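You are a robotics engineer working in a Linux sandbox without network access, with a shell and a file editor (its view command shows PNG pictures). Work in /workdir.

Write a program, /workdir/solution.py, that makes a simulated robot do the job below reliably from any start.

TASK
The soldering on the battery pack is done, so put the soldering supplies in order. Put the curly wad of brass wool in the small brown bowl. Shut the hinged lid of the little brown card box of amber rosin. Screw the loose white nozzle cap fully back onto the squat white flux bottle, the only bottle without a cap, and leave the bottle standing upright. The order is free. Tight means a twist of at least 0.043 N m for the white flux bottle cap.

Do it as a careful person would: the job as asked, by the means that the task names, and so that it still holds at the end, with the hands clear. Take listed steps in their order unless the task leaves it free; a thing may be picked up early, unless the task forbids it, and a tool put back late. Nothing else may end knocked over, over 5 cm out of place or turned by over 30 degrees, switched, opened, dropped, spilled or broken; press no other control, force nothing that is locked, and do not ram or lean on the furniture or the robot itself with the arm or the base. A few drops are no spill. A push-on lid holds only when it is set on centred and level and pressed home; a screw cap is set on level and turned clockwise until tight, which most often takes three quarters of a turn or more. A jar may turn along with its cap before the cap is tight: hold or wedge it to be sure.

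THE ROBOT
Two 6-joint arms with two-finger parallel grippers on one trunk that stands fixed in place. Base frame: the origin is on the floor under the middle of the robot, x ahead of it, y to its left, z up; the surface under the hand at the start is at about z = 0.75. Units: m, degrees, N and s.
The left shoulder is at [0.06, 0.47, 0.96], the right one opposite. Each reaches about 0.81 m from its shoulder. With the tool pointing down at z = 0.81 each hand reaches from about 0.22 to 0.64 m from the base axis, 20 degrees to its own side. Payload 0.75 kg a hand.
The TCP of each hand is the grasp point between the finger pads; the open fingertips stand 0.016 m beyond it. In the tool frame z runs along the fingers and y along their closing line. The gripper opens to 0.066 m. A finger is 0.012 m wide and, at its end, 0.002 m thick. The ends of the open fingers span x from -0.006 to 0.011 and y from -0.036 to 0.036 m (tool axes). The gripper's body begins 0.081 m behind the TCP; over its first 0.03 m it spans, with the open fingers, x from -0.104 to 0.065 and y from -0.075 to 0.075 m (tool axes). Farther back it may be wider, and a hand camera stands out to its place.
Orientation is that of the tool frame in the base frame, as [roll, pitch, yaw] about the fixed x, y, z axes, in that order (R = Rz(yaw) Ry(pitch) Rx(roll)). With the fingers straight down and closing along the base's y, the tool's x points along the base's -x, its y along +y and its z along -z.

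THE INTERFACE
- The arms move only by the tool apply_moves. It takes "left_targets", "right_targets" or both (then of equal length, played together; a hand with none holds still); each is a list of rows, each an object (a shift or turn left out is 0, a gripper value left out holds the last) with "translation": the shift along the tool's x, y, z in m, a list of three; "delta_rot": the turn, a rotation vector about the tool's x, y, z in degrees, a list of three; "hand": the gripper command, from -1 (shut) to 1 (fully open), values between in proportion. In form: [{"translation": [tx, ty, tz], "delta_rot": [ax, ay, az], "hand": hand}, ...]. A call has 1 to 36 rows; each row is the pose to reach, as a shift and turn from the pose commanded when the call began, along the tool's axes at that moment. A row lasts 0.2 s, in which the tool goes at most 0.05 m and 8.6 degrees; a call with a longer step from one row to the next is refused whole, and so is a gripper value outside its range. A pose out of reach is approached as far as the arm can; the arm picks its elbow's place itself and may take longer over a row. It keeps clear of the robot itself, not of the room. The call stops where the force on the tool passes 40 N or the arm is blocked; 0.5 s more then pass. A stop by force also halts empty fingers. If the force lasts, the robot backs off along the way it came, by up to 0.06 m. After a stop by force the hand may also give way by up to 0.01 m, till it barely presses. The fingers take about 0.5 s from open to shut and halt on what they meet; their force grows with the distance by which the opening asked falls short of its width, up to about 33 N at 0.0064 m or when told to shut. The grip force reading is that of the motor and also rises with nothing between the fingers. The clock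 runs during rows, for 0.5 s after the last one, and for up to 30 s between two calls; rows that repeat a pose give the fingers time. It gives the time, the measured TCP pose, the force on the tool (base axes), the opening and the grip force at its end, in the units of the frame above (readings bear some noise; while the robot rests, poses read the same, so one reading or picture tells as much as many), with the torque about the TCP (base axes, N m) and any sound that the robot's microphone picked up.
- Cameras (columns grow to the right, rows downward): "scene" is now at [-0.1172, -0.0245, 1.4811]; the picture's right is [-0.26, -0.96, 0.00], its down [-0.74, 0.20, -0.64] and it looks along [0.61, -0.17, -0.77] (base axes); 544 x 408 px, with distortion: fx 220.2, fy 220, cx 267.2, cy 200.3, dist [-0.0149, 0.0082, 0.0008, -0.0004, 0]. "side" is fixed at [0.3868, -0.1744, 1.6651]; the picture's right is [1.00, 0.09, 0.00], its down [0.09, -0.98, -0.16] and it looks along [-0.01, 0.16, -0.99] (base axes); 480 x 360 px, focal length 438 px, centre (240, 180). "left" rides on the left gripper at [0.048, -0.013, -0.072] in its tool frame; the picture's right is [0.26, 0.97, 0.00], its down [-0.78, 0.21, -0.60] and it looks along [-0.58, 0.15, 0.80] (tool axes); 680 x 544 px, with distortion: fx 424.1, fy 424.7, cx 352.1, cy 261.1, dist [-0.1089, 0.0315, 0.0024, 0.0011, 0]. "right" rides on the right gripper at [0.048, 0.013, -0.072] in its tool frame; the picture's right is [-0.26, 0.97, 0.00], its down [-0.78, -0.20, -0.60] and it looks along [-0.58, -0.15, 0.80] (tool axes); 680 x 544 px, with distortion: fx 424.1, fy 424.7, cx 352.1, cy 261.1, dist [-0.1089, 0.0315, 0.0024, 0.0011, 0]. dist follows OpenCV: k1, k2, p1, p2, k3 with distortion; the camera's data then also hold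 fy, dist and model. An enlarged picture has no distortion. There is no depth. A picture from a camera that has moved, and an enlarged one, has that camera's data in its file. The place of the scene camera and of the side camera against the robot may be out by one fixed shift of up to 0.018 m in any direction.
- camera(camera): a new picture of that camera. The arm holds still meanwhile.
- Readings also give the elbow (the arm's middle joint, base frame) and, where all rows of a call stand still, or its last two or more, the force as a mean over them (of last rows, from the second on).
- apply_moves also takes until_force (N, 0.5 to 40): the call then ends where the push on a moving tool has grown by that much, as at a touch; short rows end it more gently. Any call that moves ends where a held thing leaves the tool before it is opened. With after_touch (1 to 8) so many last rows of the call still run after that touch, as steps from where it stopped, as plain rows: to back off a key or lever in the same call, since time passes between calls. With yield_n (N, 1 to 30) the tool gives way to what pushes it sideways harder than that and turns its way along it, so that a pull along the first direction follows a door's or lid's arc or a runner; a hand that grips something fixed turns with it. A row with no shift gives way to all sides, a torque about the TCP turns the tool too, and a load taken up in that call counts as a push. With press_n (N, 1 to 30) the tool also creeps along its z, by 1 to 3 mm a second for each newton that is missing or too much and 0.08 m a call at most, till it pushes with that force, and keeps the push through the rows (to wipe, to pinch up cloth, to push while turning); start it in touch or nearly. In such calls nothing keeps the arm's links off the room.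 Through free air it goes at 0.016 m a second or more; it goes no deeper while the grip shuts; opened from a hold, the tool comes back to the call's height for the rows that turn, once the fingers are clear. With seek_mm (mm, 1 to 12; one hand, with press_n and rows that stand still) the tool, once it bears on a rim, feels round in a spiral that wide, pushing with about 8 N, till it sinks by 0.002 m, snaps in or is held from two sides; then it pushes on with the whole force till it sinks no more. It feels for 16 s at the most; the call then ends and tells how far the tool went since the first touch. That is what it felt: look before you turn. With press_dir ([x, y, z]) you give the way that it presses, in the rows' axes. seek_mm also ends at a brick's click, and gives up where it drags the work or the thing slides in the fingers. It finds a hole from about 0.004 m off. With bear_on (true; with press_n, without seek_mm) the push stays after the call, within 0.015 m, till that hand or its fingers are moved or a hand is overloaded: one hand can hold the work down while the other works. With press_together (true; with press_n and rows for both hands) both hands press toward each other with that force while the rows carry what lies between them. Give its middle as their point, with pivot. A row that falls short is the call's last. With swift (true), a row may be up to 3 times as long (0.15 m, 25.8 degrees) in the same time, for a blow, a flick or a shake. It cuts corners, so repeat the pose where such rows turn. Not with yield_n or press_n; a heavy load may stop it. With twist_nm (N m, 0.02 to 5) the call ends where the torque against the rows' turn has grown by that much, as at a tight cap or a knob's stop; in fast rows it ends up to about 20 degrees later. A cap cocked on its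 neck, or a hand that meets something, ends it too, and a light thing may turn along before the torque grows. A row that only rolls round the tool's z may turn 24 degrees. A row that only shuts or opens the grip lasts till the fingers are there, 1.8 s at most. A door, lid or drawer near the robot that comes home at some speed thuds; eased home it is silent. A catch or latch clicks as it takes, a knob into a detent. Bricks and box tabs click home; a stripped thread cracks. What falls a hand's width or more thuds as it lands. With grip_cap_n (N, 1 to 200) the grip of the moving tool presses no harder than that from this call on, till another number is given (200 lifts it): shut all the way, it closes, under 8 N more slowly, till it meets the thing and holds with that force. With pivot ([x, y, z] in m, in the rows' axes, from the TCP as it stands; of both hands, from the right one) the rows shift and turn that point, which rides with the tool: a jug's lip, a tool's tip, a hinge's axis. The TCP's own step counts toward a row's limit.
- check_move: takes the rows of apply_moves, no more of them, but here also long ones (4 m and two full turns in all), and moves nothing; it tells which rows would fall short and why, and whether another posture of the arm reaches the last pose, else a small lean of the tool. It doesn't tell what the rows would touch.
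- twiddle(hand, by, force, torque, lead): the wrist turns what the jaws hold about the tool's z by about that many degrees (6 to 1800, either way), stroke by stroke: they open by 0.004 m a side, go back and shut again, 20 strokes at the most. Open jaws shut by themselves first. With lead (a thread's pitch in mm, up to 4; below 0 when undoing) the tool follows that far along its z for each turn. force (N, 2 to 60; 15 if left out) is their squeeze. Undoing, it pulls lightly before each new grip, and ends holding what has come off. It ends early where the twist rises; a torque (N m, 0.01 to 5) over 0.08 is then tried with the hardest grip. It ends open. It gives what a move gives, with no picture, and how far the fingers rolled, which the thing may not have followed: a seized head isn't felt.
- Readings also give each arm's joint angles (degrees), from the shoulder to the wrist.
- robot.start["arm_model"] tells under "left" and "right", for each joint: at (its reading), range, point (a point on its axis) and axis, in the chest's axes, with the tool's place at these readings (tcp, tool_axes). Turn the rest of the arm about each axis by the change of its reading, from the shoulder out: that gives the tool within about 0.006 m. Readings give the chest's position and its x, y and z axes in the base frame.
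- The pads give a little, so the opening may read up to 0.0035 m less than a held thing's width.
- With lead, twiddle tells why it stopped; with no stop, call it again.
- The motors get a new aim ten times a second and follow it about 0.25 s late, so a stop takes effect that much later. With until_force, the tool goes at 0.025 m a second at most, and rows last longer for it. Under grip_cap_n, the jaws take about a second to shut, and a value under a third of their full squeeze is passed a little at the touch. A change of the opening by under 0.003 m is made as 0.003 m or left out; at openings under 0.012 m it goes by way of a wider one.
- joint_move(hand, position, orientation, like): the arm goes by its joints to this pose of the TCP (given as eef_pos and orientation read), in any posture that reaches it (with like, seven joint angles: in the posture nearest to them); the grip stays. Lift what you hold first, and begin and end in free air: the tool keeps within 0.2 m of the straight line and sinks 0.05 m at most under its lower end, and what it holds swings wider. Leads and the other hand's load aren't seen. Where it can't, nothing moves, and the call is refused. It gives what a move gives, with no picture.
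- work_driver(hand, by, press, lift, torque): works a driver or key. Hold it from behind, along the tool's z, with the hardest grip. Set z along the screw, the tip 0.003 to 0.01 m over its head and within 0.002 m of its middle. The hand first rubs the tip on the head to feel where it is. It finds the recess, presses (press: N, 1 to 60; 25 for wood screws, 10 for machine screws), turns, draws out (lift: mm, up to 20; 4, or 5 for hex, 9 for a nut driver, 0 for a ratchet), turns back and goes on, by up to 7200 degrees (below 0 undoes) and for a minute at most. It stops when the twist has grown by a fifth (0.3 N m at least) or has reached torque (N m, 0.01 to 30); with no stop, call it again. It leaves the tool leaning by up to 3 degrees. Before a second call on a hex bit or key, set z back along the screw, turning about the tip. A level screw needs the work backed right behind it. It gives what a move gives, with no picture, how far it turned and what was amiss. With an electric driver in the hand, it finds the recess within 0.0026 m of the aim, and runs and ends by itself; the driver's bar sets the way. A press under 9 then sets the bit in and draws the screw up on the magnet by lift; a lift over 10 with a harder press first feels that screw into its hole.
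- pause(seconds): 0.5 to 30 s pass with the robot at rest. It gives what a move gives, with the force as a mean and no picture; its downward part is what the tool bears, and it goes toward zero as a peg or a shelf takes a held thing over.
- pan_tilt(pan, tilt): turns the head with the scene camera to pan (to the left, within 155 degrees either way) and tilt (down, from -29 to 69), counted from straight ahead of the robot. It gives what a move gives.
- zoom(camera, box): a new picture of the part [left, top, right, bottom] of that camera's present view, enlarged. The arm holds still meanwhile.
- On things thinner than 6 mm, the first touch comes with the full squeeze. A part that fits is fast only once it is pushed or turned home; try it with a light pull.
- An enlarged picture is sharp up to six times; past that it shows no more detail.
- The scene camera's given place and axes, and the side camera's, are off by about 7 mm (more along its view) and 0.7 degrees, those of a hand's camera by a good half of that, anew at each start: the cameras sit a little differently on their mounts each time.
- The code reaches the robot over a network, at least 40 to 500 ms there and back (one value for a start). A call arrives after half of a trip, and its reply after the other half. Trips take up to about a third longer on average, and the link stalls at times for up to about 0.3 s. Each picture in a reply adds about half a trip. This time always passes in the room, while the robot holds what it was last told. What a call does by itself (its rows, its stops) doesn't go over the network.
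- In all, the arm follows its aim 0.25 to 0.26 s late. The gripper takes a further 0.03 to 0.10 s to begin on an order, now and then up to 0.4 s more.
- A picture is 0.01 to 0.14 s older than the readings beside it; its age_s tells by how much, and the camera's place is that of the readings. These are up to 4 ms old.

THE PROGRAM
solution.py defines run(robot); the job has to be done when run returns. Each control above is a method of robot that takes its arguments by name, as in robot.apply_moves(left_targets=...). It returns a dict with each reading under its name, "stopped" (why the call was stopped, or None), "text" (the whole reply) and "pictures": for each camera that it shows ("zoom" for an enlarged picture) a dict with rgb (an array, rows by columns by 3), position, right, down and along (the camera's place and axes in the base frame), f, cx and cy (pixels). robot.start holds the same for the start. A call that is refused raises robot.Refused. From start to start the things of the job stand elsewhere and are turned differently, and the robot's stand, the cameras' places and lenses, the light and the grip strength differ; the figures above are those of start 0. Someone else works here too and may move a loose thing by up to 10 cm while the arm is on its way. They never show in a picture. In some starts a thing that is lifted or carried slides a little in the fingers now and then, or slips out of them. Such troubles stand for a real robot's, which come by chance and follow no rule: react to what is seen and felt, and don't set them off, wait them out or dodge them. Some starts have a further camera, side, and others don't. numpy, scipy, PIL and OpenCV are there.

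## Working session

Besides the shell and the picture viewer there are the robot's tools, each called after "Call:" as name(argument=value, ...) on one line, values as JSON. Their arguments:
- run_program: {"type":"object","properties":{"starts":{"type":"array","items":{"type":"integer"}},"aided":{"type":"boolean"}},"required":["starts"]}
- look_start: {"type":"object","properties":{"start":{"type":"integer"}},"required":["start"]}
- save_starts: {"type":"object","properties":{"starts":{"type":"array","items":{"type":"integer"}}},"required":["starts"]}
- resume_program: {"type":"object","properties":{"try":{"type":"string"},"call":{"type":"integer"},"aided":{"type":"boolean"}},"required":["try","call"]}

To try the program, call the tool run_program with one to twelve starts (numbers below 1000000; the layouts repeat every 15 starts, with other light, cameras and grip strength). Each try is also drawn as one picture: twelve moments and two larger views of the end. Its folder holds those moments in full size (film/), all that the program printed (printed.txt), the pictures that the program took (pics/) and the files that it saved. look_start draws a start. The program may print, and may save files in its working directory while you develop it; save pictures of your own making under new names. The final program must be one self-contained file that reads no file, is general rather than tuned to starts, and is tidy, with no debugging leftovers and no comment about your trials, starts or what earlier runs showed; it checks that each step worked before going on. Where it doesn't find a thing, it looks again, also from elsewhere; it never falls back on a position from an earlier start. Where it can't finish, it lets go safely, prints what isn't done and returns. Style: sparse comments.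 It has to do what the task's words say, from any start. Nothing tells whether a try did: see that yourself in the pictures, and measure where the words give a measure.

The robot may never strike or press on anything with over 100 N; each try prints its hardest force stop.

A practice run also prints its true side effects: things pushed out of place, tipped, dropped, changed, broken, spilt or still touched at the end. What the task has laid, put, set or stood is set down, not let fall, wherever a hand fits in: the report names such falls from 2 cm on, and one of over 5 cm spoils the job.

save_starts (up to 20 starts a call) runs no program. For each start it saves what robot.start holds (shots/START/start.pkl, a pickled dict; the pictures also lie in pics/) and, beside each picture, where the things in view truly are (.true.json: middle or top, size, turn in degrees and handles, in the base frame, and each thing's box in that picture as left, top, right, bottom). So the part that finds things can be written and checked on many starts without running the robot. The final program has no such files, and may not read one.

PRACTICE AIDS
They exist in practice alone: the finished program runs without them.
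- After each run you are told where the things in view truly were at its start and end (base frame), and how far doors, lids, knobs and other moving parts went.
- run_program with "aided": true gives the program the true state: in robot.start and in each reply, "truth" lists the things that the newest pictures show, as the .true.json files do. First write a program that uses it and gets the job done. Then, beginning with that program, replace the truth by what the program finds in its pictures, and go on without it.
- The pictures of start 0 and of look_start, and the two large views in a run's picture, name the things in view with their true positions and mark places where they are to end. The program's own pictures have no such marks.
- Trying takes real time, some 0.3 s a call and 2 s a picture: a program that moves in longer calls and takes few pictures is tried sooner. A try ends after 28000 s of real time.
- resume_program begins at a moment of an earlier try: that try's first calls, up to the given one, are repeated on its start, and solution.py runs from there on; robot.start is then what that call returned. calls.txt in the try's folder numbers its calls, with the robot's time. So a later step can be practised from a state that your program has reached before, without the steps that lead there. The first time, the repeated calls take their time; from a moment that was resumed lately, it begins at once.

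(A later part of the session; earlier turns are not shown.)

```bash
cd /workdir && cat src/a_core.py src/b_arm.py
```

```text
"""Tidy the soldering supplies: wool into the bowl, rosin box shut, flux bottle capped."""
from contextlib import suppress
from dataclasses import dataclass
from itertools import product

import cv2
import numpy as np
from scipy.spatial.transform import Rotation

MM = 1e-3
DEG = np.pi / 180
TABLE = 0.75
X, Y, Z = np.eye(3)
JAW = 0.066
TIP = 0.016
TIGHT = 0.043

# Turned bodies as (radius, height) profiles.
BOTTLE = np.array([(21, 0), (24.6, 3.5), (24.7, 45.4), (19.4, 53.8), (8.1, 57.3), (8.1, 70)]) * MM
CAP = np.array([(10.62, 0), (10.62, 12.8), (4.8, 12.8), (1.55, 35.8)]) * MM
NECK, SEATED, HOME = 0.07, 0.063, 0.059  # heights of the cap's rim on the bottle
DIP = 21.5 * DEG  # the slope of a fallen cap that rests on its nozzle
# Half the rosin box across and along its hinge, and its height.
BOX = np.array([13.6, 23.4, 14.3]) * MM
# The wool from above as a chain of discs (x, y, radius), along and across its length.
WOOL = np.array([(-37.5, 0.5, 4.5), (-33.5, -6, 7.5), (-21, -3, 7), (-10, 4, 9.5), (4.5, 6.5, 11.5),
                 (18.5, 1, 12.5), (24.5, -8, 10.5)]) * MM


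class Trouble(Exception):
    """A step did not work out."""


def unit(v):
    v = np.asarray(v, float)
    return v / np.maximum(np.linalg.norm(v, axis=-1, keepdims=True), 1e-12)


def norm(v):
    return np.linalg.norm(v, axis=-1)


def turn(v):
    return cv2.Rodrigues(np.asarray(v, float))[0]


def turn_of(R):
    return Rotation.from_matrix(R).as_rotvec()


def angle(a, b):
    return np.arccos(np.clip(unit(a) @ unit(b), -1, 1))


def align(a, b):
    """The least rotation that takes direction a to b."""
    return turn(unit(np.cross(a, b) + 1e-9 * Y) * angle(a, b))


def heading(a):
    return np.array([np.cos(a), np.sin(a), 0.0])


def level(p, z=0.0):
    return np.array([p[0], p[1], z])


def sample(img, uv):
    return cv2.remap(img, uv.astype(np.float32), None, cv2.INTER_LINEAR, borderMode=cv2.BORDER_REPLICATE)


def blur(img, sigma):
    return cv2.GaussianBlur(img, (0, 0), sigma)


def grid(half, step):
    k = np.arange(-round(half / step), round(half / step) + 1) * step
    return np.stack(np.meshgrid(k, k, [0]), -1)[:, :, 0]


def capped(rim):
    return np.vstack([BOTTLE[:-1], (BOTTLE[-1, 0], rim), CAP + (0, rim)])


class View:
    """A picture with its camera; R holds the camera's right, down and along as columns."""

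    def __init__(self, pic):
        self.rgb = blur(pic["rgb"].astype(np.float32), 0.7)
        self.white = self.rgb.min(2)
        self.clear = np.ones(self.white.shape, np.uint8)
        self.p = np.array(pic["position"], float)
        self.R = Rotation.from_matrix(np.array([pic["right"], pic["down"], pic["along"]]).T).as_matrix()
        self.K = np.array([[pic["f"], 0, pic["cx"]], [0, pic.get("fy", pic["f"]), pic["cy"]], [0, 0, 1.0]])
        self.dist = np.array(pic.get("dist", np.zeros(5)), float)

    def project(self, P):
        q = (np.asarray(P) - self.p) @ self.R
        z = np.maximum(q[..., 2], 1e-4)
        x, y = q[..., 0] / z, q[..., 1] / z
        k1, k2, p1, p2 = self.dist[:4]
        r2 = np.minimum(x * x + y * y, 2)
        g = 1 + k1 * r2 + k2 * r2 * r2 + np.clip(2 * p1 * y + 2 * p2 * x, -0.02, 0.02)
        return np.stack([(x * g + p2 * r2) * self.K[0, 0] + self.K[0, 2],
                         (y * g + p1 * r2) * self.K[1, 1] + self.K[1, 2]], -1)

    def pixel(self, P):
        """The size of one pixel at P."""
        return norm(P - self.p) / self.K[0, 0]

    def pick(self, img, uv):
        h, w = self.white.shape
        return img[np.clip(uv[..., 1] + 0.5, 0, h - 1).astype(int), np.clip(uv[..., 0] + 0.5, 0, w - 1).astype(int)]

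    def from_above(self, centre, radius, z):
        """The plane at height z in 1 mm cells: their places, colours and whether they are seen."""
        P = grid(radius, MM) + level(centre, z)
        uv = self.project(P)
        return P, sample(self.rgb, uv), self.sees(uv)

    def cover(self, P):
        """The pixels behind the convex hull of some points."""
        hull = cv2.convexHull(np.round(self.project(P)).astype(np.int32))
        return cv2.fillConvexPoly(np.zeros_like(self.clear), hull, 1)

    def hide(self, P):
        self.clear &= 1 - cv2.dilate(self.cover(P), np.ones((7, 7), np.uint8))

    def sees(self, uv):
        h, w = self.white.shape
        return (uv > 2).all(-1) & (uv < (w - 3, h - 3)).all(-1) & (self.pick(self.clear, uv) > 0)


def misses(profile, eye, rays):
    """Which rays from the eye pass a turned body by, in the body's frame."""
    slope = rays[:, :2] / np.where(abs(rays[:, 2:]) < 1e-6, 1e-6, rays[:, 2:])
    free = np.ones(len(rays), bool)
    for (r0, z0), (r1, z1) in zip(profile, profile[1:]):
        if z1 > z0:
            a, b, dr = eye[:2] + slope * (z0 - eye[2]), slope * (z1 - z0), r1 - r0
            nearest = np.clip((r0 * dr - (a * b).sum(1)) / np.maximum((b * b).sum(1) - dr * dr, 1e-14), 0, 1)
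            free &= (norm(a) > r0) & (norm(a + b) > r1) & (norm(a + b * nearest[:, None]) > r0 + dr * nearest)
    return free


def outline(profile, p, R, eye, step):
    """Points and outward normals of a turned body's silhouette."""
    e = (eye - p) @ R
    facing = np.arctan2(e[1], e[0])
    P, T = [], []
    for r, z in profile:
        a = facing + np.linspace(0, 2 * np.pi, max(8, int(2 * np.pi * r / step)), endpoint=False)
        P.append(np.c_[r * np.cos(a), r * np.sin(a), z + 0 * a])
        T.append(np.c_[-np.sin(a), np.cos(a), 0 * a])
    for (r0, z0), (r1, z1) in zip(profile, profile[1:]):
        k = (r0 + (r1 - r0) * (e[2] - z0) / max(z1 - z0, 1e-9)) / max(norm(e[:2]), 1e-9)
        if abs(k) < 1:
            for a in (facing + np.arccos(k), facing - np.arccos(k)):
                A, B = r0 * heading(a) + z0 * Z, r1 * heading(a) + z1 * Z
                n = max(1, int(norm(np.cross(B - A, unit(A - e))) / step))
                P.append(A + (np.arange(n)[:, None] + 0.5) / n * (B - A))
                T.append(np.tile(B - A, (n, 1)))
    P = np.vstack(P)
    N = unit(np.cross(np.vstack(T), P - e))
    ahead, behind = misses(profile, e, P + 5e-5 * N - e), misses(profile, e, P - 5e-5 * N - e)
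    N[behind] *= -1
    return P[ahead ^ behind] @ R.T + p, N[ahead ^ behind] @ R.T


def find_edges(view, img, P, N, reach, contrast, either):
    """How many pixels out along N the image steps down (or either way), and where it does so clearly."""
    uv = view.project(P)
    n = unit(view.project(P + 1e-4 * N) - uv)
    s = np.arange(-reach - 3, reach + 3.01, 0.5)
    line = uv[:, None] + s[:, None] * n[:, None]
    val, seen = sample(img, line), view.sees(line)
    drop = np.atleast_3d(val[:, :-4] - val[:, 4:])
    drop = (abs(drop) if either else drop).max(2) * seen[:, :-4] * seen[:, 4:]
    s, i, near = s[2:-2], np.arange(len(P)), np.arange(-3, 4)
    k = np.argmax((drop * np.exp(-0.5 * (s / reach) ** 2))[:, 3:-3], 1) + 3
    peak = drop[i, k]
    w = np.maximum(drop[i[:, None], k[:, None] + near] - 0.4 * peak[:, None], 0) + 1e-9
    return s[k] + 0.5 * (w @ near) / w.sum(1), peak > contrast


@dataclass
class Fit:
    p: np.ndarray
    R: np.ndarray
    support: float = 0.0
    shown: float = 0.0
    cov: np.ndarray = None

    @property
    def axis(self):
        return self.R[:, 2]

    @property
    def score(self):
        return self.support * min(1, self.shown / 0.5)


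def fit_edges(model, p0, R0, sigma, reach, axes=np.eye(3), either=0, contrast=9):
    """Fit a pose so that the edges which model(p, R) lists lie on those of the pictures.

    sigma is the expected error of the first guess: shifts along, then turns about, the given axes.
    Edges are bright inside; once the search is no wider than either, dark ones count as well.
    """
    S = np.kron(np.eye(2), axes) / np.asarray(sigma)
    prior = S @ S.T
    p, R = np.array(p0, float), R0
    for r in np.round(np.r_[np.geomspace(reach, 2.5, 6), 2.5]):
        J, off, found, seen = [], [], [], []
        for view, img, P, N in model(p, R):
            o, ok = find_edges(view, img, P, N, r, contrast, r <= either)
            uv = view.project(P)
            gain = norm(view.project(P + 1e-4 * N) - uv) / 1e-4
            J.append(np.c_[N, np.cross(P - p, N)] * gain[:, None])
            off.append(o)
            found.append(ok)
            seen.append(view.sees(uv))
        J, off, found, seen = map(np.concatenate, (J, off, found, seen))
        x, d = np.r_[p - p0, turn_of(R @ R0.T)], np.zeros(6)
        for spread in (r / 2, r / 3, r / 4, r / 5):
            w = found / (1 + ((off - J @ d) / spread) ** 2) / (r / 3) ** 2
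            info = J.T @ (J * w[:, None]) + prior
            d = np.linalg.solve(info, J.T @ (w * off) - prior @ x)
        p, R = p + d[:3], turn(d[3:]) @ R
    good = found & seen & (abs(off - J @ d) < 0.8)
    return Fit(p, R, good.sum() / max(seen.sum(), 1), seen.mean(), np.linalg.inv(info))


def fit_body(view, profile, p, R, sigma, reach=8, axes=np.eye(3), either=3):
    step = max(0.5 * MM, 2 * view.pixel(p))
    return fit_edges(lambda a, B: [(view, view.white, *outline(profile, a, B, view.p, step))],
                     p, R, sigma, reach, axes, either)


class Arm:
    """One arm, steered in joint space to make up for its friction and its joints' offsets."""

    # A joint rests while its aim is within DRAG of its angle plus SAG; it lands within SCATTER.
    SAG = np.array([0, -1.65, -0.4, 0, -0.1, 0]) * DEG
    DRAG = np.array([0.17, 1.27, 0.58, 0.2, 0.33, 0.2]) * DEG
    STIFFNESS = np.array([40, 178, 170, 50, 25, 10])
    SCATTER = np.array([0.05, 0.15, 0.2, 0.15, 0.2, 0.15]) * DEG

    def __init__(self, robot, side):
        self.robot, self.side = robot, side
        self.mirror = 1 if side == "right" else -1
        start = robot.start
        model = start["arm_model"][side]
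        self.used = [i for i, a in enumerate(model["axis"]) if any(a)]
        self.zero = np.radians(model["at"])[self.used]
        self.limits = np.radians(model["range"])[self.used]
        self.points = np.array(model["point"])[self.used] + start["chest position"]
        self.axes = unit(np.array(model["axis"])[self.used])
        self.shoulder = self.points[1]
        self.home = self.read_pose(start)
        self.offset = np.zeros(7)  # six joints, then the height of the stand
        self.mount = None
        self.read(start)
        shift = np.c_[self.forward(self.q)[2][:3], np.zeros(3)] / (4 * MM)
        self.doubt = np.linalg.inv(np.diag(np.r_[np.r_[2, 1.5, 2, 4, 3, 4] * DEG, 3 * MM] ** -2) + shift.T @ shift)
        self.aim = self.q.copy()
        self.adrift = True
        self.taught = False

    def read_pose(self, reply):
        return (np.array(reply[self.side + "_eef_pos"]),
                Rotation.from_euler("xyz", reply[self.side + "_orientation"], degrees=True).as_matrix())

    def read(self, reply):
        self.reply = reply
        self.width = reply[self.side + "_grip_width"]
        q = np.radians(reply[self.side + "_joint angles"])[self.used]
        p, R = self.read_pose(reply)
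        a, B, J = self.forward(q)
        w = np.r_[[5.0] * 3, [1.0] * 3]
        J, e = J * w[:, None], np.r_[p - a, turn_of(R @ B.T)] * w
        self.q = q + np.linalg.solve(J.T @ J + 0.01 * np.eye(6), J.T @ e)

    def forward(self, q):
        R, t, axes, points = np.eye(3), np.zeros(3), [], []
        for a, c, d in zip(self.axes, self.points, q - self.zero):
            axes.append(R @ a)
            points.append(R @ c + t)
            R = R @ turn(a * d)
            t = points[-1] - R @ c
        p = R @ self.home[0] + t
        return p, R @ self.home[1], np.vstack([np.cross(axes, p - np.array(points)).T, np.array(axes).T])

    def pose(self, q=None):
        p, R, _ = self.forward((self.q if q is None else q) + self.offset[:6])
        return p + self.offset[6] * Z, R

    def solve(self, p, R, q=None):
        """The joint readings at which the tool truly has this pose, or None."""
        q = (self.q if q is None else q) + self.offset[:6]
        for _ in range(25):
            a, B, J = self.forward(q)
            e = np.r_[p - self.offset[6] * Z - a, turn_of(R @ B.T)]
            if abs(e).max() < 2e-5:
                return q - self.offset[:6]
            d = np.linalg.solve(J.T @ J + 1e-5 * np.eye(6), J.T @ e)
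            q = q + d / max(1, abs(d).max() / 0.4)
        return None

    def posture(self, p, R):
        """Like solve, but from afar: elbow up, wrist bent forward."""
        u = self.outward(p - 0.2 * R[:, 2])
        q = np.r_[self.mirror * np.arctan2(u[1], u[0]), np.radians([35, 80, 0, 50, 0])]
        B = self.pose(q)[1]
        q[5] = self.mirror * turn_of(B.T @ align(R[:, 2], B[:, 2]) @ R)[2]
        q = self.solve(p, R, q)
        if q is not None and q[4] + self.offset[4] < 0:
            q = self.solve(p, R, q + (0, 0, 0, np.pi, -2 * (q[4] + self.offset[4]), np.pi))
        if q is None:
            raise Trouble("a pose is out of reach")
        return (q + np.pi) % (2 * np.pi) - np.pi

    def reach(self, P):
        return norm((P - self.shoulder)[..., :2])

    def outward(self, p):
        return unit(level(p - self.shoulder))

    def facing(self, p, tilt=0, swing=0, roll=0):
        """Fingers down over p, leaning outward by tilt degrees, the camera on the near side at no roll."""
        u = turn(swing * DEG * Z) @ self.outward(p)
        side = np.cross(Z, u)
        return turn(-tilt * DEG * side) @ np.column_stack([-u, side, -Z]) @ turn(roll * DEG * Z)

    def play(self, aims, width=None, **options):
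        """Send joint aims as rows of tool poses."""
        steps, last = [], self.aim
        for q in aims:
            (a, A), (b, B) = self.forward(last)[:2], self.forward(q)[:2]
            n = int(max(norm(b - a) / 0.04, max(norm(turn_of(B @ A.T)), *abs(q - last)) / (8 * DEG))) + 1
            steps += [last + (q - last) * k / n for k in range(1, n + 1)]
            last = q
        for i in range(0, len(steps), 21):
            a, A, _ = self.forward(self.aim)
            rows = []
            for q in steps[i:i + 21]:
                b, B, _ = self.forward(q)
                rows.append({"translation": ((b - a) @ A).tolist(), "delta_rot": (turn_of(A.T @ B) / DEG).tolist()})
                if width is not None:
                    rows[-1]["hand"] = float(np.clip(2 * width / JAW - 1, -1, 1))
            reply = self.robot.apply_moves(**{self.side + "_targets": rows}, **options)
            self.read(reply)
            self.aim = q
            if reply["stopped"] or "out of reach" in reply["text"]:
                self.aim, self.adrift = self.q.copy(), True
                return reply["stopped"] or "out of reach"
        return None

    def lead(self, step):
        return self.SAG + self.DRAG * np.tanh(step / (0.05 * DEG))

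    def bearing(self, force):
        """The leads with which the tool presses down with that force."""
        return self.lead(np.eye(6)[1]) - self.forward(self.q)[2][2] * force / self.STIFFNESS

    def track(self, path, **options):
        """Follow a joint path, each aim leading its joint by what friction asks."""
        return self.play(path + self.lead(np.diff([self.q, *path], axis=0)), **options)

    def line(self, poses, step, q=None):
        q = self.q if q is None else q
        (a, A), path = self.pose(q), []
        for b, B in poses:
            spin = turn_of(B @ A.T)
            n = int(max(norm(b - a), norm(spin) * 0.15) / step) + 1
            for k in range(1, n + 1):
                q = self.solve(a + (b - a) * k / n, turn(spin * k / n) @ A, q)
                if q is None:
                    raise Trouble("the way is out of reach")
                path.append(q)
            a, A = b, B
        return path

    def settle(self, p, R, tolerance=1.0 * MM, tries=8):
        """Nudge as few joints as will do until the fingertips are where this pose has them."""
        weight = np.r_[1, 1, 0.4, np.r_[0.3, 0.3, 0.1] * MM / DEG]
        extra = np.zeros(6)
        for _ in range(tries):
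            a, A = self.pose()
            miss = np.r_[p + TIP * R[:, 2] - a - TIP * A[:, 2], turn_of(R @ A.T)] * weight
            if norm(miss) < tolerance:
                return
            J = self.forward(self.q + self.offset[:6])[2]
            J[:3] += np.cross(J[3:].T, TIP * A[:, 2]).T
            J *= weight[:, None]
            options = []
            for used in list(product((0, 1), repeat=6))[1:]:
                step = np.linalg.lstsq(J * used, miss, rcond=None)[0]
                options.append((norm(miss - J @ step) ** 2 + 0.5 * ((J * used * self.SCATTER) ** 2).sum(), step))
            step = min(options, key=lambda o: o[0])[1]
            goal, moving = self.q + step, abs(step) > 1e-6
            self.play([goal + self.lead(step) + extra])
            extra += 0.4 * moving * np.clip(goal - self.q, -0.3 * DEG, 0.3 * DEG)

    def jump(self, q):
        """Go to a posture through free air; this also pins down the aim that rows count from."""
        p, R, _ = self.forward(q)
        like = np.zeros(7)
        like[self.used] = q / DEG
        reply = self.robot.joint_move(hand=self.side, position=p.tolist(), like=like.tolist(),
                                      orientation=Rotation.from_matrix(R).as_euler("xyz", degrees=True).tolist())
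        self.read(reply)
        self.adrift = bool(reply["stopped"])
        self.aim = self.q.copy() if self.adrift else q

    def grip(self, width, force=200):
        self.play([self.q + self.SAG])
        self.play([self.aim], width=width, grip_cap_n=force)

    def look(self):
        view = View(self.robot.camera(camera=self.side)["pictures"][self.side])
        if self.mount:
            view.p, view.R = self.mount
            for hull in finger_hulls(self.width):
                view.hide(hull)
            self.place(view)
        return view

    def place(self, view):
        p, R = self.pose()
        view.p, view.R = p + R @ self.mount[0], R @ self.mount[1]

    def find_mount(self):
        """Find where the camera sits on the hand from the fingers' outline at two openings."""
        shots = []
        for width in (0.036, JAW):
            self.grip(width)
            view = self.look()
            shots.append((view, self.width))
        p, R = self.read_pose(self.reply)
        eye, axes = (view.p - p) @ R, R.T @ view.R
        for view, _ in shots:
            view.p, view.R = eye, axes

        def model(a, B):
            return [(v, -v.white, *finger_edges(w, a, B, eye)) for v, w in shots]

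        fit = fit_edges(model, np.zeros(3), np.eye(3), [5 * MM] * 3 + [0.1 * DEG] * 3, 60)
        fit = fit_edges(model, fit.p, fit.R, [5 * MM] * 3 + [0.5 * DEG] * 3, 12)
        dbg('mount', self.side, fit.score, fit.p / MM, turn_of(fit.R) / DEG)
        if fit.score > 0.7:
            self.mount = ((eye - fit.p) @ fit.R, fit.R.T @ axes)

    def learn(self, fit):
        """Correct the joint offsets so that a thing standing on the table comes out upright on it."""
        p, _, J = self.forward(self.q + self.offset[:6])
        H = np.c_[np.vstack([J[2] + np.cross(J[3:].T, fit.p - p)[:, 2], J[3], J[4]]), X]
        miss = np.r_[TABLE - fit.p[2], np.cross(fit.axis, Z)[:2]]
        noise = fit.cov[2:5, 2:5] + np.diag([0.6 * MM, 0.2 * DEG, 0.2 * DEG]) ** 2
        self.doubt += np.diag(np.r_[0, 0.03, 0.05, 0.1, 0.1, 0.1, 0.02] * DEG) ** 2
        gain = self.doubt @ H.T @ np.linalg.inv(H @ self.doubt @ H.T + noise)
        self.offset += gain @ miss
        self.doubt -= gain @ H @ self.doubt
        self.taught = True


def finger_edges(width, p, R, eye):
    """Points and outward normals on the straight edges that outline both fingers."""
    edges = [((-2.2, 0.2, 14.2), (-18.7, 4.8, -30.8), -X, 30),
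             ((0.1, 0, 16), (6.6, 0, 16), -Y, 8),
             ((8.5, 2.6, 14.7), (12.9, 12.3, -7.4), X + Z, 30)]
    P, N = [], []
    for flip in ((1, 1, 1), (1, -1, 1)):
        for a, b, out, count in edges:
            a, b = (R @ ((np.array(c) * MM + width / 2 * Y) * flip) + p for c in (a, b))
            n = unit(np.cross(b - a, a - eye))
            P.append(np.linspace(a, b, count))
            N.append(np.tile(n * np.sign(n @ R @ (out * flip)), (count, 1)))
    return np.vstack(P), np.vstack(N)


def hand_points(width, mirror):
    """Points over the outside of the fingers, then over the camera and the gripper's body."""
    edges = [((-2, 0, 16), (-20, 5, -34)), ((8, 0, 16), (19, 5, -34)), ((-2, 2.2, 16), (-18, 24, -34)),
             ((8, 2.2, 16), (19, 24, -34)), ((3, 2.2, 16), (0, 24, -34)), ((-18, 39, -35), (20, 39, -35))]
    finger = np.vstack([np.linspace(a, b, 8) for a, b in edges]) * MM + width / 2 * Y
    body = [*product((30, 48, 65), (-5, 13, 31), (-58,)), *product((-20, 20), range(-75, 76, 25), (-81,)),
            *product(range(-114, -30, 20), (-26, 0, 26), (-90,))]
    return np.vstack([finger, finger * (1, -1, 1)]), np.array(body) * (1, mirror, 1) * MM


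def finger_hulls(width):
    blade = [(-1.7, 0, 16), (8.4, 0, 16), (8.4, 2.2, 16), (-24.4, 6.2, -46), (18.6, 24, -34), (-18.4, 24, -34),
             (-32.4, 8.5, -68), (23.6, 8, -50), (1.6, 24, -60)]
    root = [(x, y, z) for x in (-18.4, 20.1) for y, z in ((20, -30), (32, -31), (39, -37), (40, -50), (20, -55))]
    return [(np.array(part) * MM + width / 2 * Y) * flip for part in (blade, root)
            for flip in ((1, 1, 1), (1, -1, 1))]
```

```bash
cd /workdir && cat src/c_find.py; sed -n 1,330p src/d_job.py
```

```text
def spot_body(view, profile, centre, radius, R):
    """The likeliest place for a turned body in each cell near centre, with its contrast."""
    size = profile[:, 0].max()
    step, cell = size / 4, 0.04
    fine, found = grid(cell / 2, step).reshape(-1, 3), []
    for c in centre + grid(radius, cell).reshape(-1, 3):
        if norm(c - centre) > radius + cell / 2 or not view.sees(view.project(c + fine + size * Z)).any():
            continue
        P, N = outline(profile, c, R, view.p, size / 3.5)
        inner, outer = (view.project(P + side * 0.7 * step * N + fine[:, None]) for side in (-1, 1))
        a, b = view.pick(view.white, inner), view.pick(view.white, outer)
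        seen = view.sees(inner) & view.sees(outer)
        step_down = np.clip((a - b) / (0.4 * a + 15), -0.5, 1) * np.clip((a - 50) / 50, 0, 1)
        score = (step_down * seen).sum(1) / np.maximum(seen.sum(1), 0.6 * len(P) + 1)
        found.append((score.max(), c + fine[score.argmax()]))
    return found


def rest_height(profile, axis):
    """How high the middle of its foot is when a turned body with this axis touches the bench."""
    return (profile @ (norm(axis[:2]), -axis[2])).max()


def find_body(view, profile, centre, radius, axes, sigma, least=0.7):
    """The best fit near centre of a turned body whose axis is near one of those given."""
    places = []
    for axis in axes:
        c, R = level(centre, TABLE + rest_height(profile, axis)), align(Z, axis)
        places += [(score, p, R) for score, p in spot_body(view, profile, c, radius, R) if score > 0.25]
    fits = [fit_body(view, profile, p, R, sigma, np.clip(profile[1, 0] / 3 / view.pixel(p), 4, 25))
            for _, p, R in sorted(places, key=lambda f: -f[0])[:4 + len(axes) // 2]]
    return max((f for f in fits if f.score > least), key=lambda f: f.score, default=None)


def find_standing(view, profile, centre, radius, loose):
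    sigma = np.r_[0.02, 0.02, loose * MM, loose * 0.6 * DEG, loose * 0.6 * DEG, 0.01]
    return find_body(view, profile, centre, radius, [Z], sigma)


def find_fallen_cap(view, centre, radius, axis=None, least=0.9):
    """The cap on its side, level or resting on its nozzle; with its axis known, a weaker match will do."""
    sigma = [0.02, 0.02, 2 * MM, 0.05, 0.05, 0.3]
    if axis is not None:
        return find_body(view, CAP, centre, radius, [axis], sigma)
    axes = [unit(heading(a * DEG) - np.tan(dip) * Z) for dip, a in product((0, DIP), range(0, 360, 24))]
    return find_body(view, CAP, centre, radius, axes, sigma, least)


def lid_point(opening, along, clear=0.0):
    """A point at a distance from the hinge and clear of the lid's outer face, in the box's frame."""
    c, s = np.cos(opening), np.sin(opening)
    return np.array([BOX[0] - along * c + clear * s, 0, BOX[2] + along * s + clear * c])


def patches(mask, trim):
    count, labels = cv2.connectedComponents(cv2.morphologyEx(
        mask.astype(np.uint8), cv2.MORPH_OPEN, cv2.getStructuringElement(cv2.MORPH_ELLIPSE, (trim, trim))))
    return [labels == k for k in range(1, count)]


def tint(view, p):
    """For each pixel, how much redder it is than the bench around p."""
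    r, g, _ = cv2.split(view.rgb + 1)
    return r / g / np.median(view.pick(r / g, view.project(p + grid(0.07, 0.005))))


def lid_shown(view, box):
    """The card-brown area that shows where the raised lid of the box would be."""
    def cover(*section):
        return view.cover(np.array([a + side * BOX[1] * Y for a in section for side in (-1, 1)]) @ box.R.T + box.p)

    lid = cover(lid_point(0, 0), lid_point(115 * DEG, 2 * BOX[0]))
    body = cover(*((BOX + 2 * MM) * (x, 0, z) for x in (-1, 1) for z in (0, 1)))
    return (tint(view, box.p)[lid & view.clear > body] > 1.04).sum() * view.pixel(box.p) ** 2


def find_open_box(view, centre, radius):
    """An amber rectangle of the rosin's size with a lid along one side, which becomes its +x side."""
    P, rgb, seen = view.from_above(centre, radius + 0.03, TABLE + BOX[2] - MM)
    r, g, b = cv2.split(blur(rgb, 1))
    amber = (r - b > 70) & (g > 0.45 * r) & (g < r) | (r > 0.95 * view.rgb[..., 0].max()) & (r - b > 25)
    found = []
    for patch in patches(amber & seen & (r > 0.8 * cv2.dilate(r * amber, np.ones((21, 21)))), 9):
        middle, sides, degrees = cv2.minAreaRect(P[patch][:, :2].astype(np.float32))
        if 0.016 < min(sides) < 0.031 and 0.033 < max(sides) < 0.052 and patch.sum() * MM ** 2 > 0.8 * np.prod(sides):
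            yaw = degrees + 90 * (sides[0] > sides[1])
            a, b = (Fit(level(middle, TABLE), turn((yaw + flip) * DEG * Z)) for flip in (0, 180))
            lead = lid_shown(view, a) - lid_shown(view, b)
            found += [(lead, a), (-lead, b)]
    lead, box = max(found, key=lambda f: f[0], default=(0, None))
    return box if lead > 170 * MM ** 2 else None


def label_shown(view, box):
    """Whether the white label on the outside of the lid covers the box."""
    top = view.project(box.p + (grid(0.7, 0.1) + Z) * BOX @ box.R.T)
    r, _, b = np.median(view.pick(view.rgb, top), (0, 1))
    bench = np.median(view.pick(view.white, view.project(box.p + grid(0.045, 0.003))))
    dbg('label', float(b / r), float(min(r, b) / bench))
    return b > 0.62 * r and min(r, b) > 1.6 * bench


def brassiness(rgb, seen):
    """How yellow each cell is, and how much it is both yellow and finely curled."""
    grey, soft = rgb.mean(2), blur(rgb, 1.5)
    curl = blur(np.minimum(abs(grey - cv2.medianBlur(grey, 5)) / (blur(grey, 3) + 10), 0.3), 2.5)
    yellow = (soft[..., 1] - soft[..., 2] - 0.5 * abs(soft[..., 0] - 1.1 * soft[..., 1])) / (soft.mean(2) + 10)
    yellow = (yellow - np.median(yellow[seen])) * seen
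    return yellow, np.sqrt(curl * np.clip(yellow, 0, 0.17))


def find_bowl(view, centre, radius):
    """The middle of a ring of the bowl's size that is red-brown within and not without."""
    P, rgb, seen = view.from_above(centre, radius + 0.06, TABLE + 0.027)
    if not seen.any():
        return None
    r, g, b = cv2.split(blur(rgb, 1))
    red = (r - g) / (r + g + 20)
    brown = np.clip((red - np.percentile(red[seen], 30)) / 0.1, 0, 1) * (red < 0.36) * (g - b < 1.1 * (r - g))
    seen &= (brown > 0.5) | (blur(brassiness(rgb, seen)[1], 2) < 0.09)
    distance = norm(grid(0.055, MM))
    shares = []
    for near, far in ((0.036, 0.045), (0.046, 0.055)):
        ring = (distance > near) & (distance < far)
        total, shown = (cv2.filter2D(a.astype(np.float32), -1, ring / ring.sum()) for a in (brown * seen, seen))
        shares.append(total / np.maximum(shown, 0.35 if radius < 0.05 else 0.6))
    score = (shares[0] - shares[1]) * (norm(P - level(centre, TABLE + 0.027)) < radius)
    dbg('bowl', float(score.max()), P.reshape(-1, 3)[score.argmax()])
    return level(P.reshape(-1, 3)[score.argmax()], TABLE) if score.max() > 0.45 else None


def unlike_wool(P, patch):
    """How unevenly the patch's edge follows the outline of the wool, either side up."""
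    middle, axes = P[patch][:, :2].mean(0), np.linalg.eigh(np.cov(P[patch][:, :2].T))[1][:, ::-1]
    edge = (P[patch > cv2.erode(patch.astype(np.uint8), None)][:, None, :2] - middle) @ axes
    discs = np.linspace(WOOL[:-1], WOOL[1:], 5).reshape(-1, 3)
    return min((norm(edge * flip - discs[:, :2]) - discs[:, 2]).min(1).std() for flip in product((1, -1), repeat=2))


def find_wool(view, centre, radius, z):
    """The points that the wool covers."""
    P, rgb, seen = view.from_above(centre, radius + 0.045, z)
    if not seen.any():
        return None
    yellow, brass = brassiness(rgb, seen)
    masks = [brass > max(share * blur(brass, 5).max(), 0.03) for share in (0.62, 0.72, 0.82)]
    masks += [yellow > least for least in (0.08, 0.11, 0.14, 0.17, 0.2)]
    rim = cv2.dilate(1 - seen.astype(np.uint8), np.ones((5, 5)), borderValue=1) > 0
    best, points = 0.045, None
    for patch in (patch for mask in masks for patch in patches(mask, 7)):
        if 850 < patch.sum() < 2900 and (patch & rim).sum() < 25:
            score = np.percentile(brass[patch], 80) - 20 * unlike_wool(P, patch)
            if score > best:
                best, points = score, P[patch]
    dbg('wool', float(best * 10))
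    return points


def free_room(view, centre, radius):
    """Places on the table, and how far each is from anything that lies there."""
    P, rgb, seen = view.from_above(centre, radius, TABLE)
    plain = blur(np.log(cv2.medianBlur(rgb.astype(np.uint8), 7) + 15.0), 1.5)
    slope = np.hypot(*np.gradient(plain, axis=(0, 1))).max(2)
    return P, cv2.distanceTransform((seen & (slope < 0.06)).astype(np.uint8), cv2.DIST_L2, 5) * MM


PAD = np.array([1.0, 0, 12.5]) * MM  # where a thing is gripped, in the tool frame
NEAR = 0.555  # how far from the shoulder the tool can point straight down
FAR = 0.715  # how far it can work on the bench when it leans
STROKE = 160  # degrees of wrist roll to either side
ABOVE = (NECK + 0.012) * Z
# What the hand keeps off, as upright cylinders (radius, height).
BULK = {"bottle": [(0.025, 0.055), (0.009, 0.07)], "cap": [(0.011, 0.014), (0.004, 0.036)],
        "capped bottle": [(0.025, 0.055), (0.011, 0.098)], "fallen cap": [(0.036, 0.025)],
        "bowl": [(0.046, 0.027)], "wool": [(0.035, 0.017)], "box": [(0.033, 0.042)]}
# The height of the grip, the thing's width there and the opening before it.
GRIP = {"bottle": (0.034, 0.049, JAW), "cap": (0.007, 0.021, 0.04), "capped bottle": (HOME + 0.008, 0.021, 0.04),
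        "fallen cap": (0.007, 0.021, 0.034), "wool": (0.007, 0.024, 0.044)}
PROFILE = {"bottle": BOTTLE, "cap": CAP, "capped bottle": capped(HOME), "fallen cap": CAP}
BENCH = [np.array([x, y, TABLE]) for x in (0.5, 0.65, 0.35) for y in (-0.1, 0.05, -0.25)]


def short_of(value, bad, good):
    return max(0.0, (good - value) / (good - bad)) ** 2 + 20 * (value < bad)


class Job:
    def __init__(self, robot):
        self.robot = robot
        self.left, self.right = Arm(robot, "left"), Arm(robot, "right")
        self.arm = self.left
        self.at, self.axis = {}, {}
        self.curls = self.box = None
        self.held = self.hold = None
        self.lags = []

    def use(self, arm):
        """Put the other arm away and go on with this one."""
        if arm is not self.arm:
            self.park()
            self.arm = arm
        if not arm.mount:
            self.calibrate()

    def calibrate(self):
        """Gauge the camera on the fingers, held up against the wall, and the joints on the upright bottle."""
        arm = self.arm
        for waist in (8, 20, -4, 32) if arm is self.right else (40, 52, 28):
            arm.jump(np.radians([waist, 40, 45, 0, 25, 0]))
            arm.find_mount()
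            if arm.mount:
                break
        else:
            raise Trouble("the hand camera does not show the fingers")
        self.survey()
        name = "bottle" if "bottle" in self.at else "capped bottle"
        for slant in (0, 60) if name in self.at else ():
            self.sight(name, self.watch(self.at[name] + 0.03 * Z, 0.2, slant), 0.06)

    def needs_left(self, p):
        return self.right.reach(p) > max(FAR, self.left.reach(p))

    # Moving

    def gap(self, P, skip=()):
        gaps = [np.hypot(np.maximum(norm((P - p)[..., :2]) - r, 0), np.maximum(P[..., 2] - p[2] - h, 0)).min()
                for name, p in self.at.items() if name not in (self.held, *skip) for r, h in BULK[name]]
        return min(gaps, default=1.0)

    def load(self):
        """Points around the held thing, in the tool frame."""
        if not self.held:
            return np.zeros((0, 3))
        ring = np.array([heading(a) for a in np.arange(24) * np.pi / 12]) * BULK[self.held][0][0]
        return self.hold.p + np.vstack([ring, ring / 2]) @ self.hold.R.T

    def strain(self, poses, width, skip=()):
        """How badly a chain of tool poses suits the arm and the things that stand about."""
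        arm = self.arm
        if max(norm(p - 0.2 * R[:, 2] - arm.shoulder) for p, R in poses) > 0.6:
            return np.inf
        try:
            q = arm.posture(*poses[0])
            path = np.array([q, *arm.line(poses[1:], 0.02, q)])
        except Trouble:
            return np.inf
        poses = [arm.pose(q) for q in path]
        fingers, body, load = (np.vstack([P @ R.T + p for p, R in poses])
                               for P in (*hand_points(width, arm.mirror), self.load()))
        return (3 * short_of(path[:, 2].min() / DEG, 42, 58) + short_of(path[:, 4].min() / DEG, 12, 28)
                + short_of(np.minimum(path - arm.limits[:, 0], arm.limits[:, 1] - path).min() / DEG, 2, 15)
                + short_of(self.gap(np.vstack([fingers, body, load]), skip), 0.003, 0.02)
                + short_of(body[:, 2].min() - TABLE, 0.015, 0.05))

    def stretch(self, goal, tilt):
        """How badly a lean of the hand, which it keeps while it carries, reaches the goal."""
        return 3 * short_of(NEAR + 0.2 * np.sin(tilt * DEG) - self.arm.reach(goal), -0.015, 0.005)

    def best(self, options, width, skip=()):
        """The poses of the easiest of some (cost, poses) options."""
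        least, choice = 20.0, None
        for cost, poses in sorted(options, key=lambda o: o[0]):
            if cost < least:
                cost += self.strain(poses, width, skip)
                if cost < least:
                    least, choice = cost, poses
        if choice is None:
            raise Trouble("there is no free way")
        dbg('best', least, self.arm.posture(*choice[0]) / DEG)
        return choice

    def follow(self, path, **options):
        stop = self.arm.track(path, **options)
        if stop:
            raise Trouble("the arm stopped: " + stop)

    def go(self, *poses, step=0.015, **options):
        self.follow(self.arm.line(poses, step), **options)

    def raised(self, p, R):
        rise = max(0.0, TABLE + 0.12 - (np.vstack(hand_points(JAW, self.arm.mirror)) @ R.T + p)[:, 2].min())
        return p + rise * (Z - 0.2 * self.arm.outward(p)), R

    def travel(self, p, R, width=None):
        """Go to a pose over the top of everything."""
        arm = self.arm
        self.go(self.raised(*arm.pose()), step=0.02)
        if arm.adrift:
            a, A = arm.pose()
            arm.jump(arm.posture(*self.raised(a + 0.04 * Z - 0.02 * arm.outward(a), A)))
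        q = arm.posture(*self.raised(p, R))
        across = np.linspace(arm.q, q, int(abs((q - arm.q) * (2, 2, 1.5, 1, 1, 1)).max() / (7 * DEG)) + 2)[1:]
        self.follow([*across, *arm.line([(p, R)], 0.02, q)], width=width)

    def withdraw(self, distance):
        a, A = self.arm.pose()
        self.go((a + distance * unit(Z - 2 * A[:, 2]), A), step=0.01)

    # Looking

    def viewing(self, c, R, distance):
        """The tool pose from which the camera sees c between the fingertips."""
        eye = self.arm.mount[0]
        return c - R @ (eye + unit(PAD - eye) * distance), R

    def watch(self, c, distance, slant=25):
        """Take a picture of c, from about slant degrees off the vertical."""
        arm, options = self.arm, []
        for tilt, (swing, roll), back in product(range(0, 60, 9), ((0, 0), (25, 165)), (0, 0.05, 0.1)):
            R = arm.facing(c, tilt, swing, roll)
            cost = abs(angle(R @ (arm.mount[0] - PAD), Z) / DEG - slant) / 40 + back * 5 + roll / 600
            options.append((cost, [self.viewing(c, R, distance + back)]))
        self.travel(*self.best(options, JAW)[0], JAW)
        return arm.look()

    def sight_body(self, name, view, centre, radius):
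        arm, profile = self.arm, PROFILE[name]
        fit = find_standing(view, profile, centre, radius, 2 if arm.taught else 6)
        if not fit or name == "cap" and radius > 0.05 and fit.score < 0.87 and find_fallen_cap(
                view, fit.p, 0.02, least=max(0.9, fit.score + 0.1)):
            return None
        arm.learn(fit_body(view, profile, fit.p, fit.R, [0.03] * 3 + [0.2, 0.2, 0.01], 5))
        seen = (fit.p - view.p) @ view.R
        arm.place(view)
        dbg('body', fit.score, fit.shown, fit.p[2] / MM)
        return level(fit_body(view, profile, level(view.p + view.R @ seen, TABLE), np.eye(3),
                              [0.02, 0.02, MM, 0.01, 0.01, 0.01], 8).p, TABLE)

    def over_bowl(self, p):
        return "bowl" in self.at and bool(norm(level(p - self.at["bowl"])) < 0.045)

    def sight_wool(self, view, centre, radius):
        for floor in (TABLE, TABLE + 0.011):
            curls = find_wool(view, centre, radius, floor + 0.008)
            if curls is None:
                return None
            p = level(cv2.minEnclosingCircle(curls[:, :2].astype(np.float32))[0], floor)
            self.curls = curls - p
            if not self.over_bowl(p):
                break
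        return p

    def sight(self, name, view, radius=0.03, centre=None):
        """Note where the picture shows a thing, if it does."""
        centre, p = self.at[name] if centre is None else centre, None
        if name == "bowl":
            p = find_bowl(view, centre, radius)
        elif name == "wool":
            p = self.sight_wool(view, centre, radius)
        elif name == "box":
            box = find_open_box(view, centre, radius)
            if box:
                p, self.box = box.p, box
        elif name == "fallen cap":
            fit = find_fallen_cap(view, centre, radius, self.axis[name] if radius < 0.05 else None)
            if fit:
                dbg('lying', fit.score, fit.axis)
                p, self.axis[name] = fit.p, fit.axis
        else:
            p = self.sight_body(name, view, centre, radius)
        dbg('sight', name, radius, p is not None and p / MM, p is not None and (p - centre)[:2] / MM, T(name))
        if p is not None:
            self.at[name] = p
        return p is not None

    def search(self, *names):
        """Look for things where they were last seen, then all over the bench; forget those not found."""
        last = [(self.at[name], [name]) for name in names if name in self.at]
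        missing = list(names)
        for slant, (c, wanted) in [*product((25, 0), last), *product((25, 0), product(BENCH, [names]))]:
            if set(wanted) & set(missing):
                view = self.watch(c, 0.33, slant)
                missing = [name for name in missing if not self.sight(name, view, 0.22, c)]
        for name in missing:
            self.at.pop(name, None)

    def need(self, *names):
        for name in names:
            if name not in self.at:
                raise Trouble(f"the {name} is nowhere to be seen")

    def survey(self, *names):
        """Find these things anew, and with them the tall ones that could be in the way."""
        self.search(*(["capped bottle"] if "capped bottle" in self.at else ["cap", "bottle"]), *names)
        self.need(*names)

    def shifted(self, name, view):
        """How far a thing is from where it was; without bound if the arm had to go and look for it."""
        was = self.at[name]
        if self.sight(name, view) or self.sight(name, view, 0.13):
            return norm(self.at[name] - was)
        if self.held:
            raise Trouble(f"the {name} is not where it was")
        self.search(name)
        self.need(name)
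        return np.inf

    # Picking and placing

    def clasp(self, name, force, slack):
        arm, (_, size, width) = self.arm, GRIP[name]
        arm.grip(0, force)
        st(arm, 'clasp')
        if abs(arm.width - size) > slack:
            arm.grip(width)
            return False
        a, A = arm.pose()
        self.held, self.hold = name, Fit((self.at[name] - a) @ A, A.T @ align(Z, self.axis.get(name, Z)))
        return True

    def take(self, name, stances):
        """Grip the bottle or the cap in the easiest of some (cost, tilt, swing, roll) stances."""
        arm, (height, _, width) = self.arm, GRIP[name]
        back = PROFILE[name][-1, 1] - height + 0.02

        def grasp(R, behind=0.0, above=0.0):
            return self.at[name] + height * self.axis.get(name, Z) - R @ (PAD + behind * Z) + above * Z, R

        self.need(name)
        for _ in range(6):
            options = []
            for cost, *stance in stances:
                R = arm.facing(self.at[name], *stance)
                options.append((cost, [grasp(R, back), grasp(R), grasp(R, above=0.02)]))
            p, R = self.best(options, width, [name])[0]
            self.travel(p, R, width)
            if self.shifted(name, arm.look()) > 0.015:
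                continue
            self.go(grasp(R, 0.7 * back), grasp(R, above=0.004), step=0.008)
            if self.shifted(name, arm.look()) > 0.005:
                continue
            arm.settle(*grasp(R), 2 * MM if width == JAW else MM)
            dbg('settled', (arm.pose()[0] - grasp(R)[0]) / MM)
            if self.shifted(name, arm.look()) > 0.003:
                continue
            if self.clasp(name, 14, 0.004):
                self.hold.p[1] = 0
                return
        raise Trouble(f"the {name} could not be gripped")

    def check_hold(self):
        """See how the bottle or the cap sits in the fingers now, and tell how clearly."""
        view, (a, A) = self.arm.look(), self.arm.pose()
        fits = [fit_body(view, PROFILE[self.held], a + A @ self.hold.p - slid * MM * Z, A @ self.hold.R,
                         np.r_[0.2 * MM, 0.05 * MM, 0.2 * MM, 0.003, 0.008, 0.001] * reach, reach, A, either)
                for slid, (reach, either) in product((0, 3, 7, 12), ((5, 5), (12, 12), (25, 3)))]
        fit = max(fits, key=lambda f: f.score)
        dbg('hold', (fit.p - a) @ A / MM, fit.axis @ A / DEG, fit.score, T(self.held))
        if fit.score > 0.6:
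            self.hold = Fit((fit.p - a) @ A, A.T @ fit.R)
        return fit.score

    def holding_at(self, p, R):
        """The tool pose near R that has the held thing upright with its foot at p."""
        R = align(R @ self.hold.axis, Z) @ R
        return p - R @ self.hold.p, R

    def swung(self, goal, spin):
        """The turn about the vertical with which the hand reaches over to goal."""
        return turn_of(align(self.arm.outward(self.arm.pose()[0]), self.arm.outward(goal))) + spin * DEG * Z

    def carry_high(self, goal):
        A = self.arm.pose()[1]
        options = [(abs(spin) / 200, [self.holding_at(goal, turn(self.swung(goal, spin)) @ A)])
                   for spin in range(-90, 91, 15)]
        self.travel(*self.best(options, self.arm.width)[0])

    def carry_low(self, goal):
        """Take the held thing to goal, around what stands in the way if that can be done."""
        a, A = self.arm.pose()
        p = a + A @ self.hold.p
        aside = unit(np.cross(Z, goal - p))
        options = []
        for lift, detour, spin in product((0.015, 0.05, 0.085), (0, -0.04, 0.04, -0.08, 0.08), range(-90, 91, 15)):
            start, end = level(p, TABLE + lift), level(goal, TABLE + lift)
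            way = start, (start + end) / 2 + detour * aside, end
            poses = [self.holding_at(c, turn(k / 2 * self.swung(goal, spin)) @ A) for k, c in enumerate(way)]
            options.append((20 * lift + 4 * abs(detour) + abs(spin) / 200, poses))
        poses = self.best(options, self.arm.width)
        self.go(poses[0], step=0.008)
        self.go(*poses[1:], self.holding_at(goal, poses[-1][1]))

    def release(self, width):
        a, A = self.arm.pose()
        self.at[self.held] = level(a + A @ self.hold.p, TABLE)
        self.held = None
        self.arm.grip(width)

    def put(self, goal):
        arm, name = self.arm, self.held
        if name in PROFILE:
            self.check_hold()
        R = arm.pose()[1]
        self.go(self.holding_at(goal + 0.008 * Z, R), self.holding_at(goal - 0.002 * Z, R), step=0.004)
```

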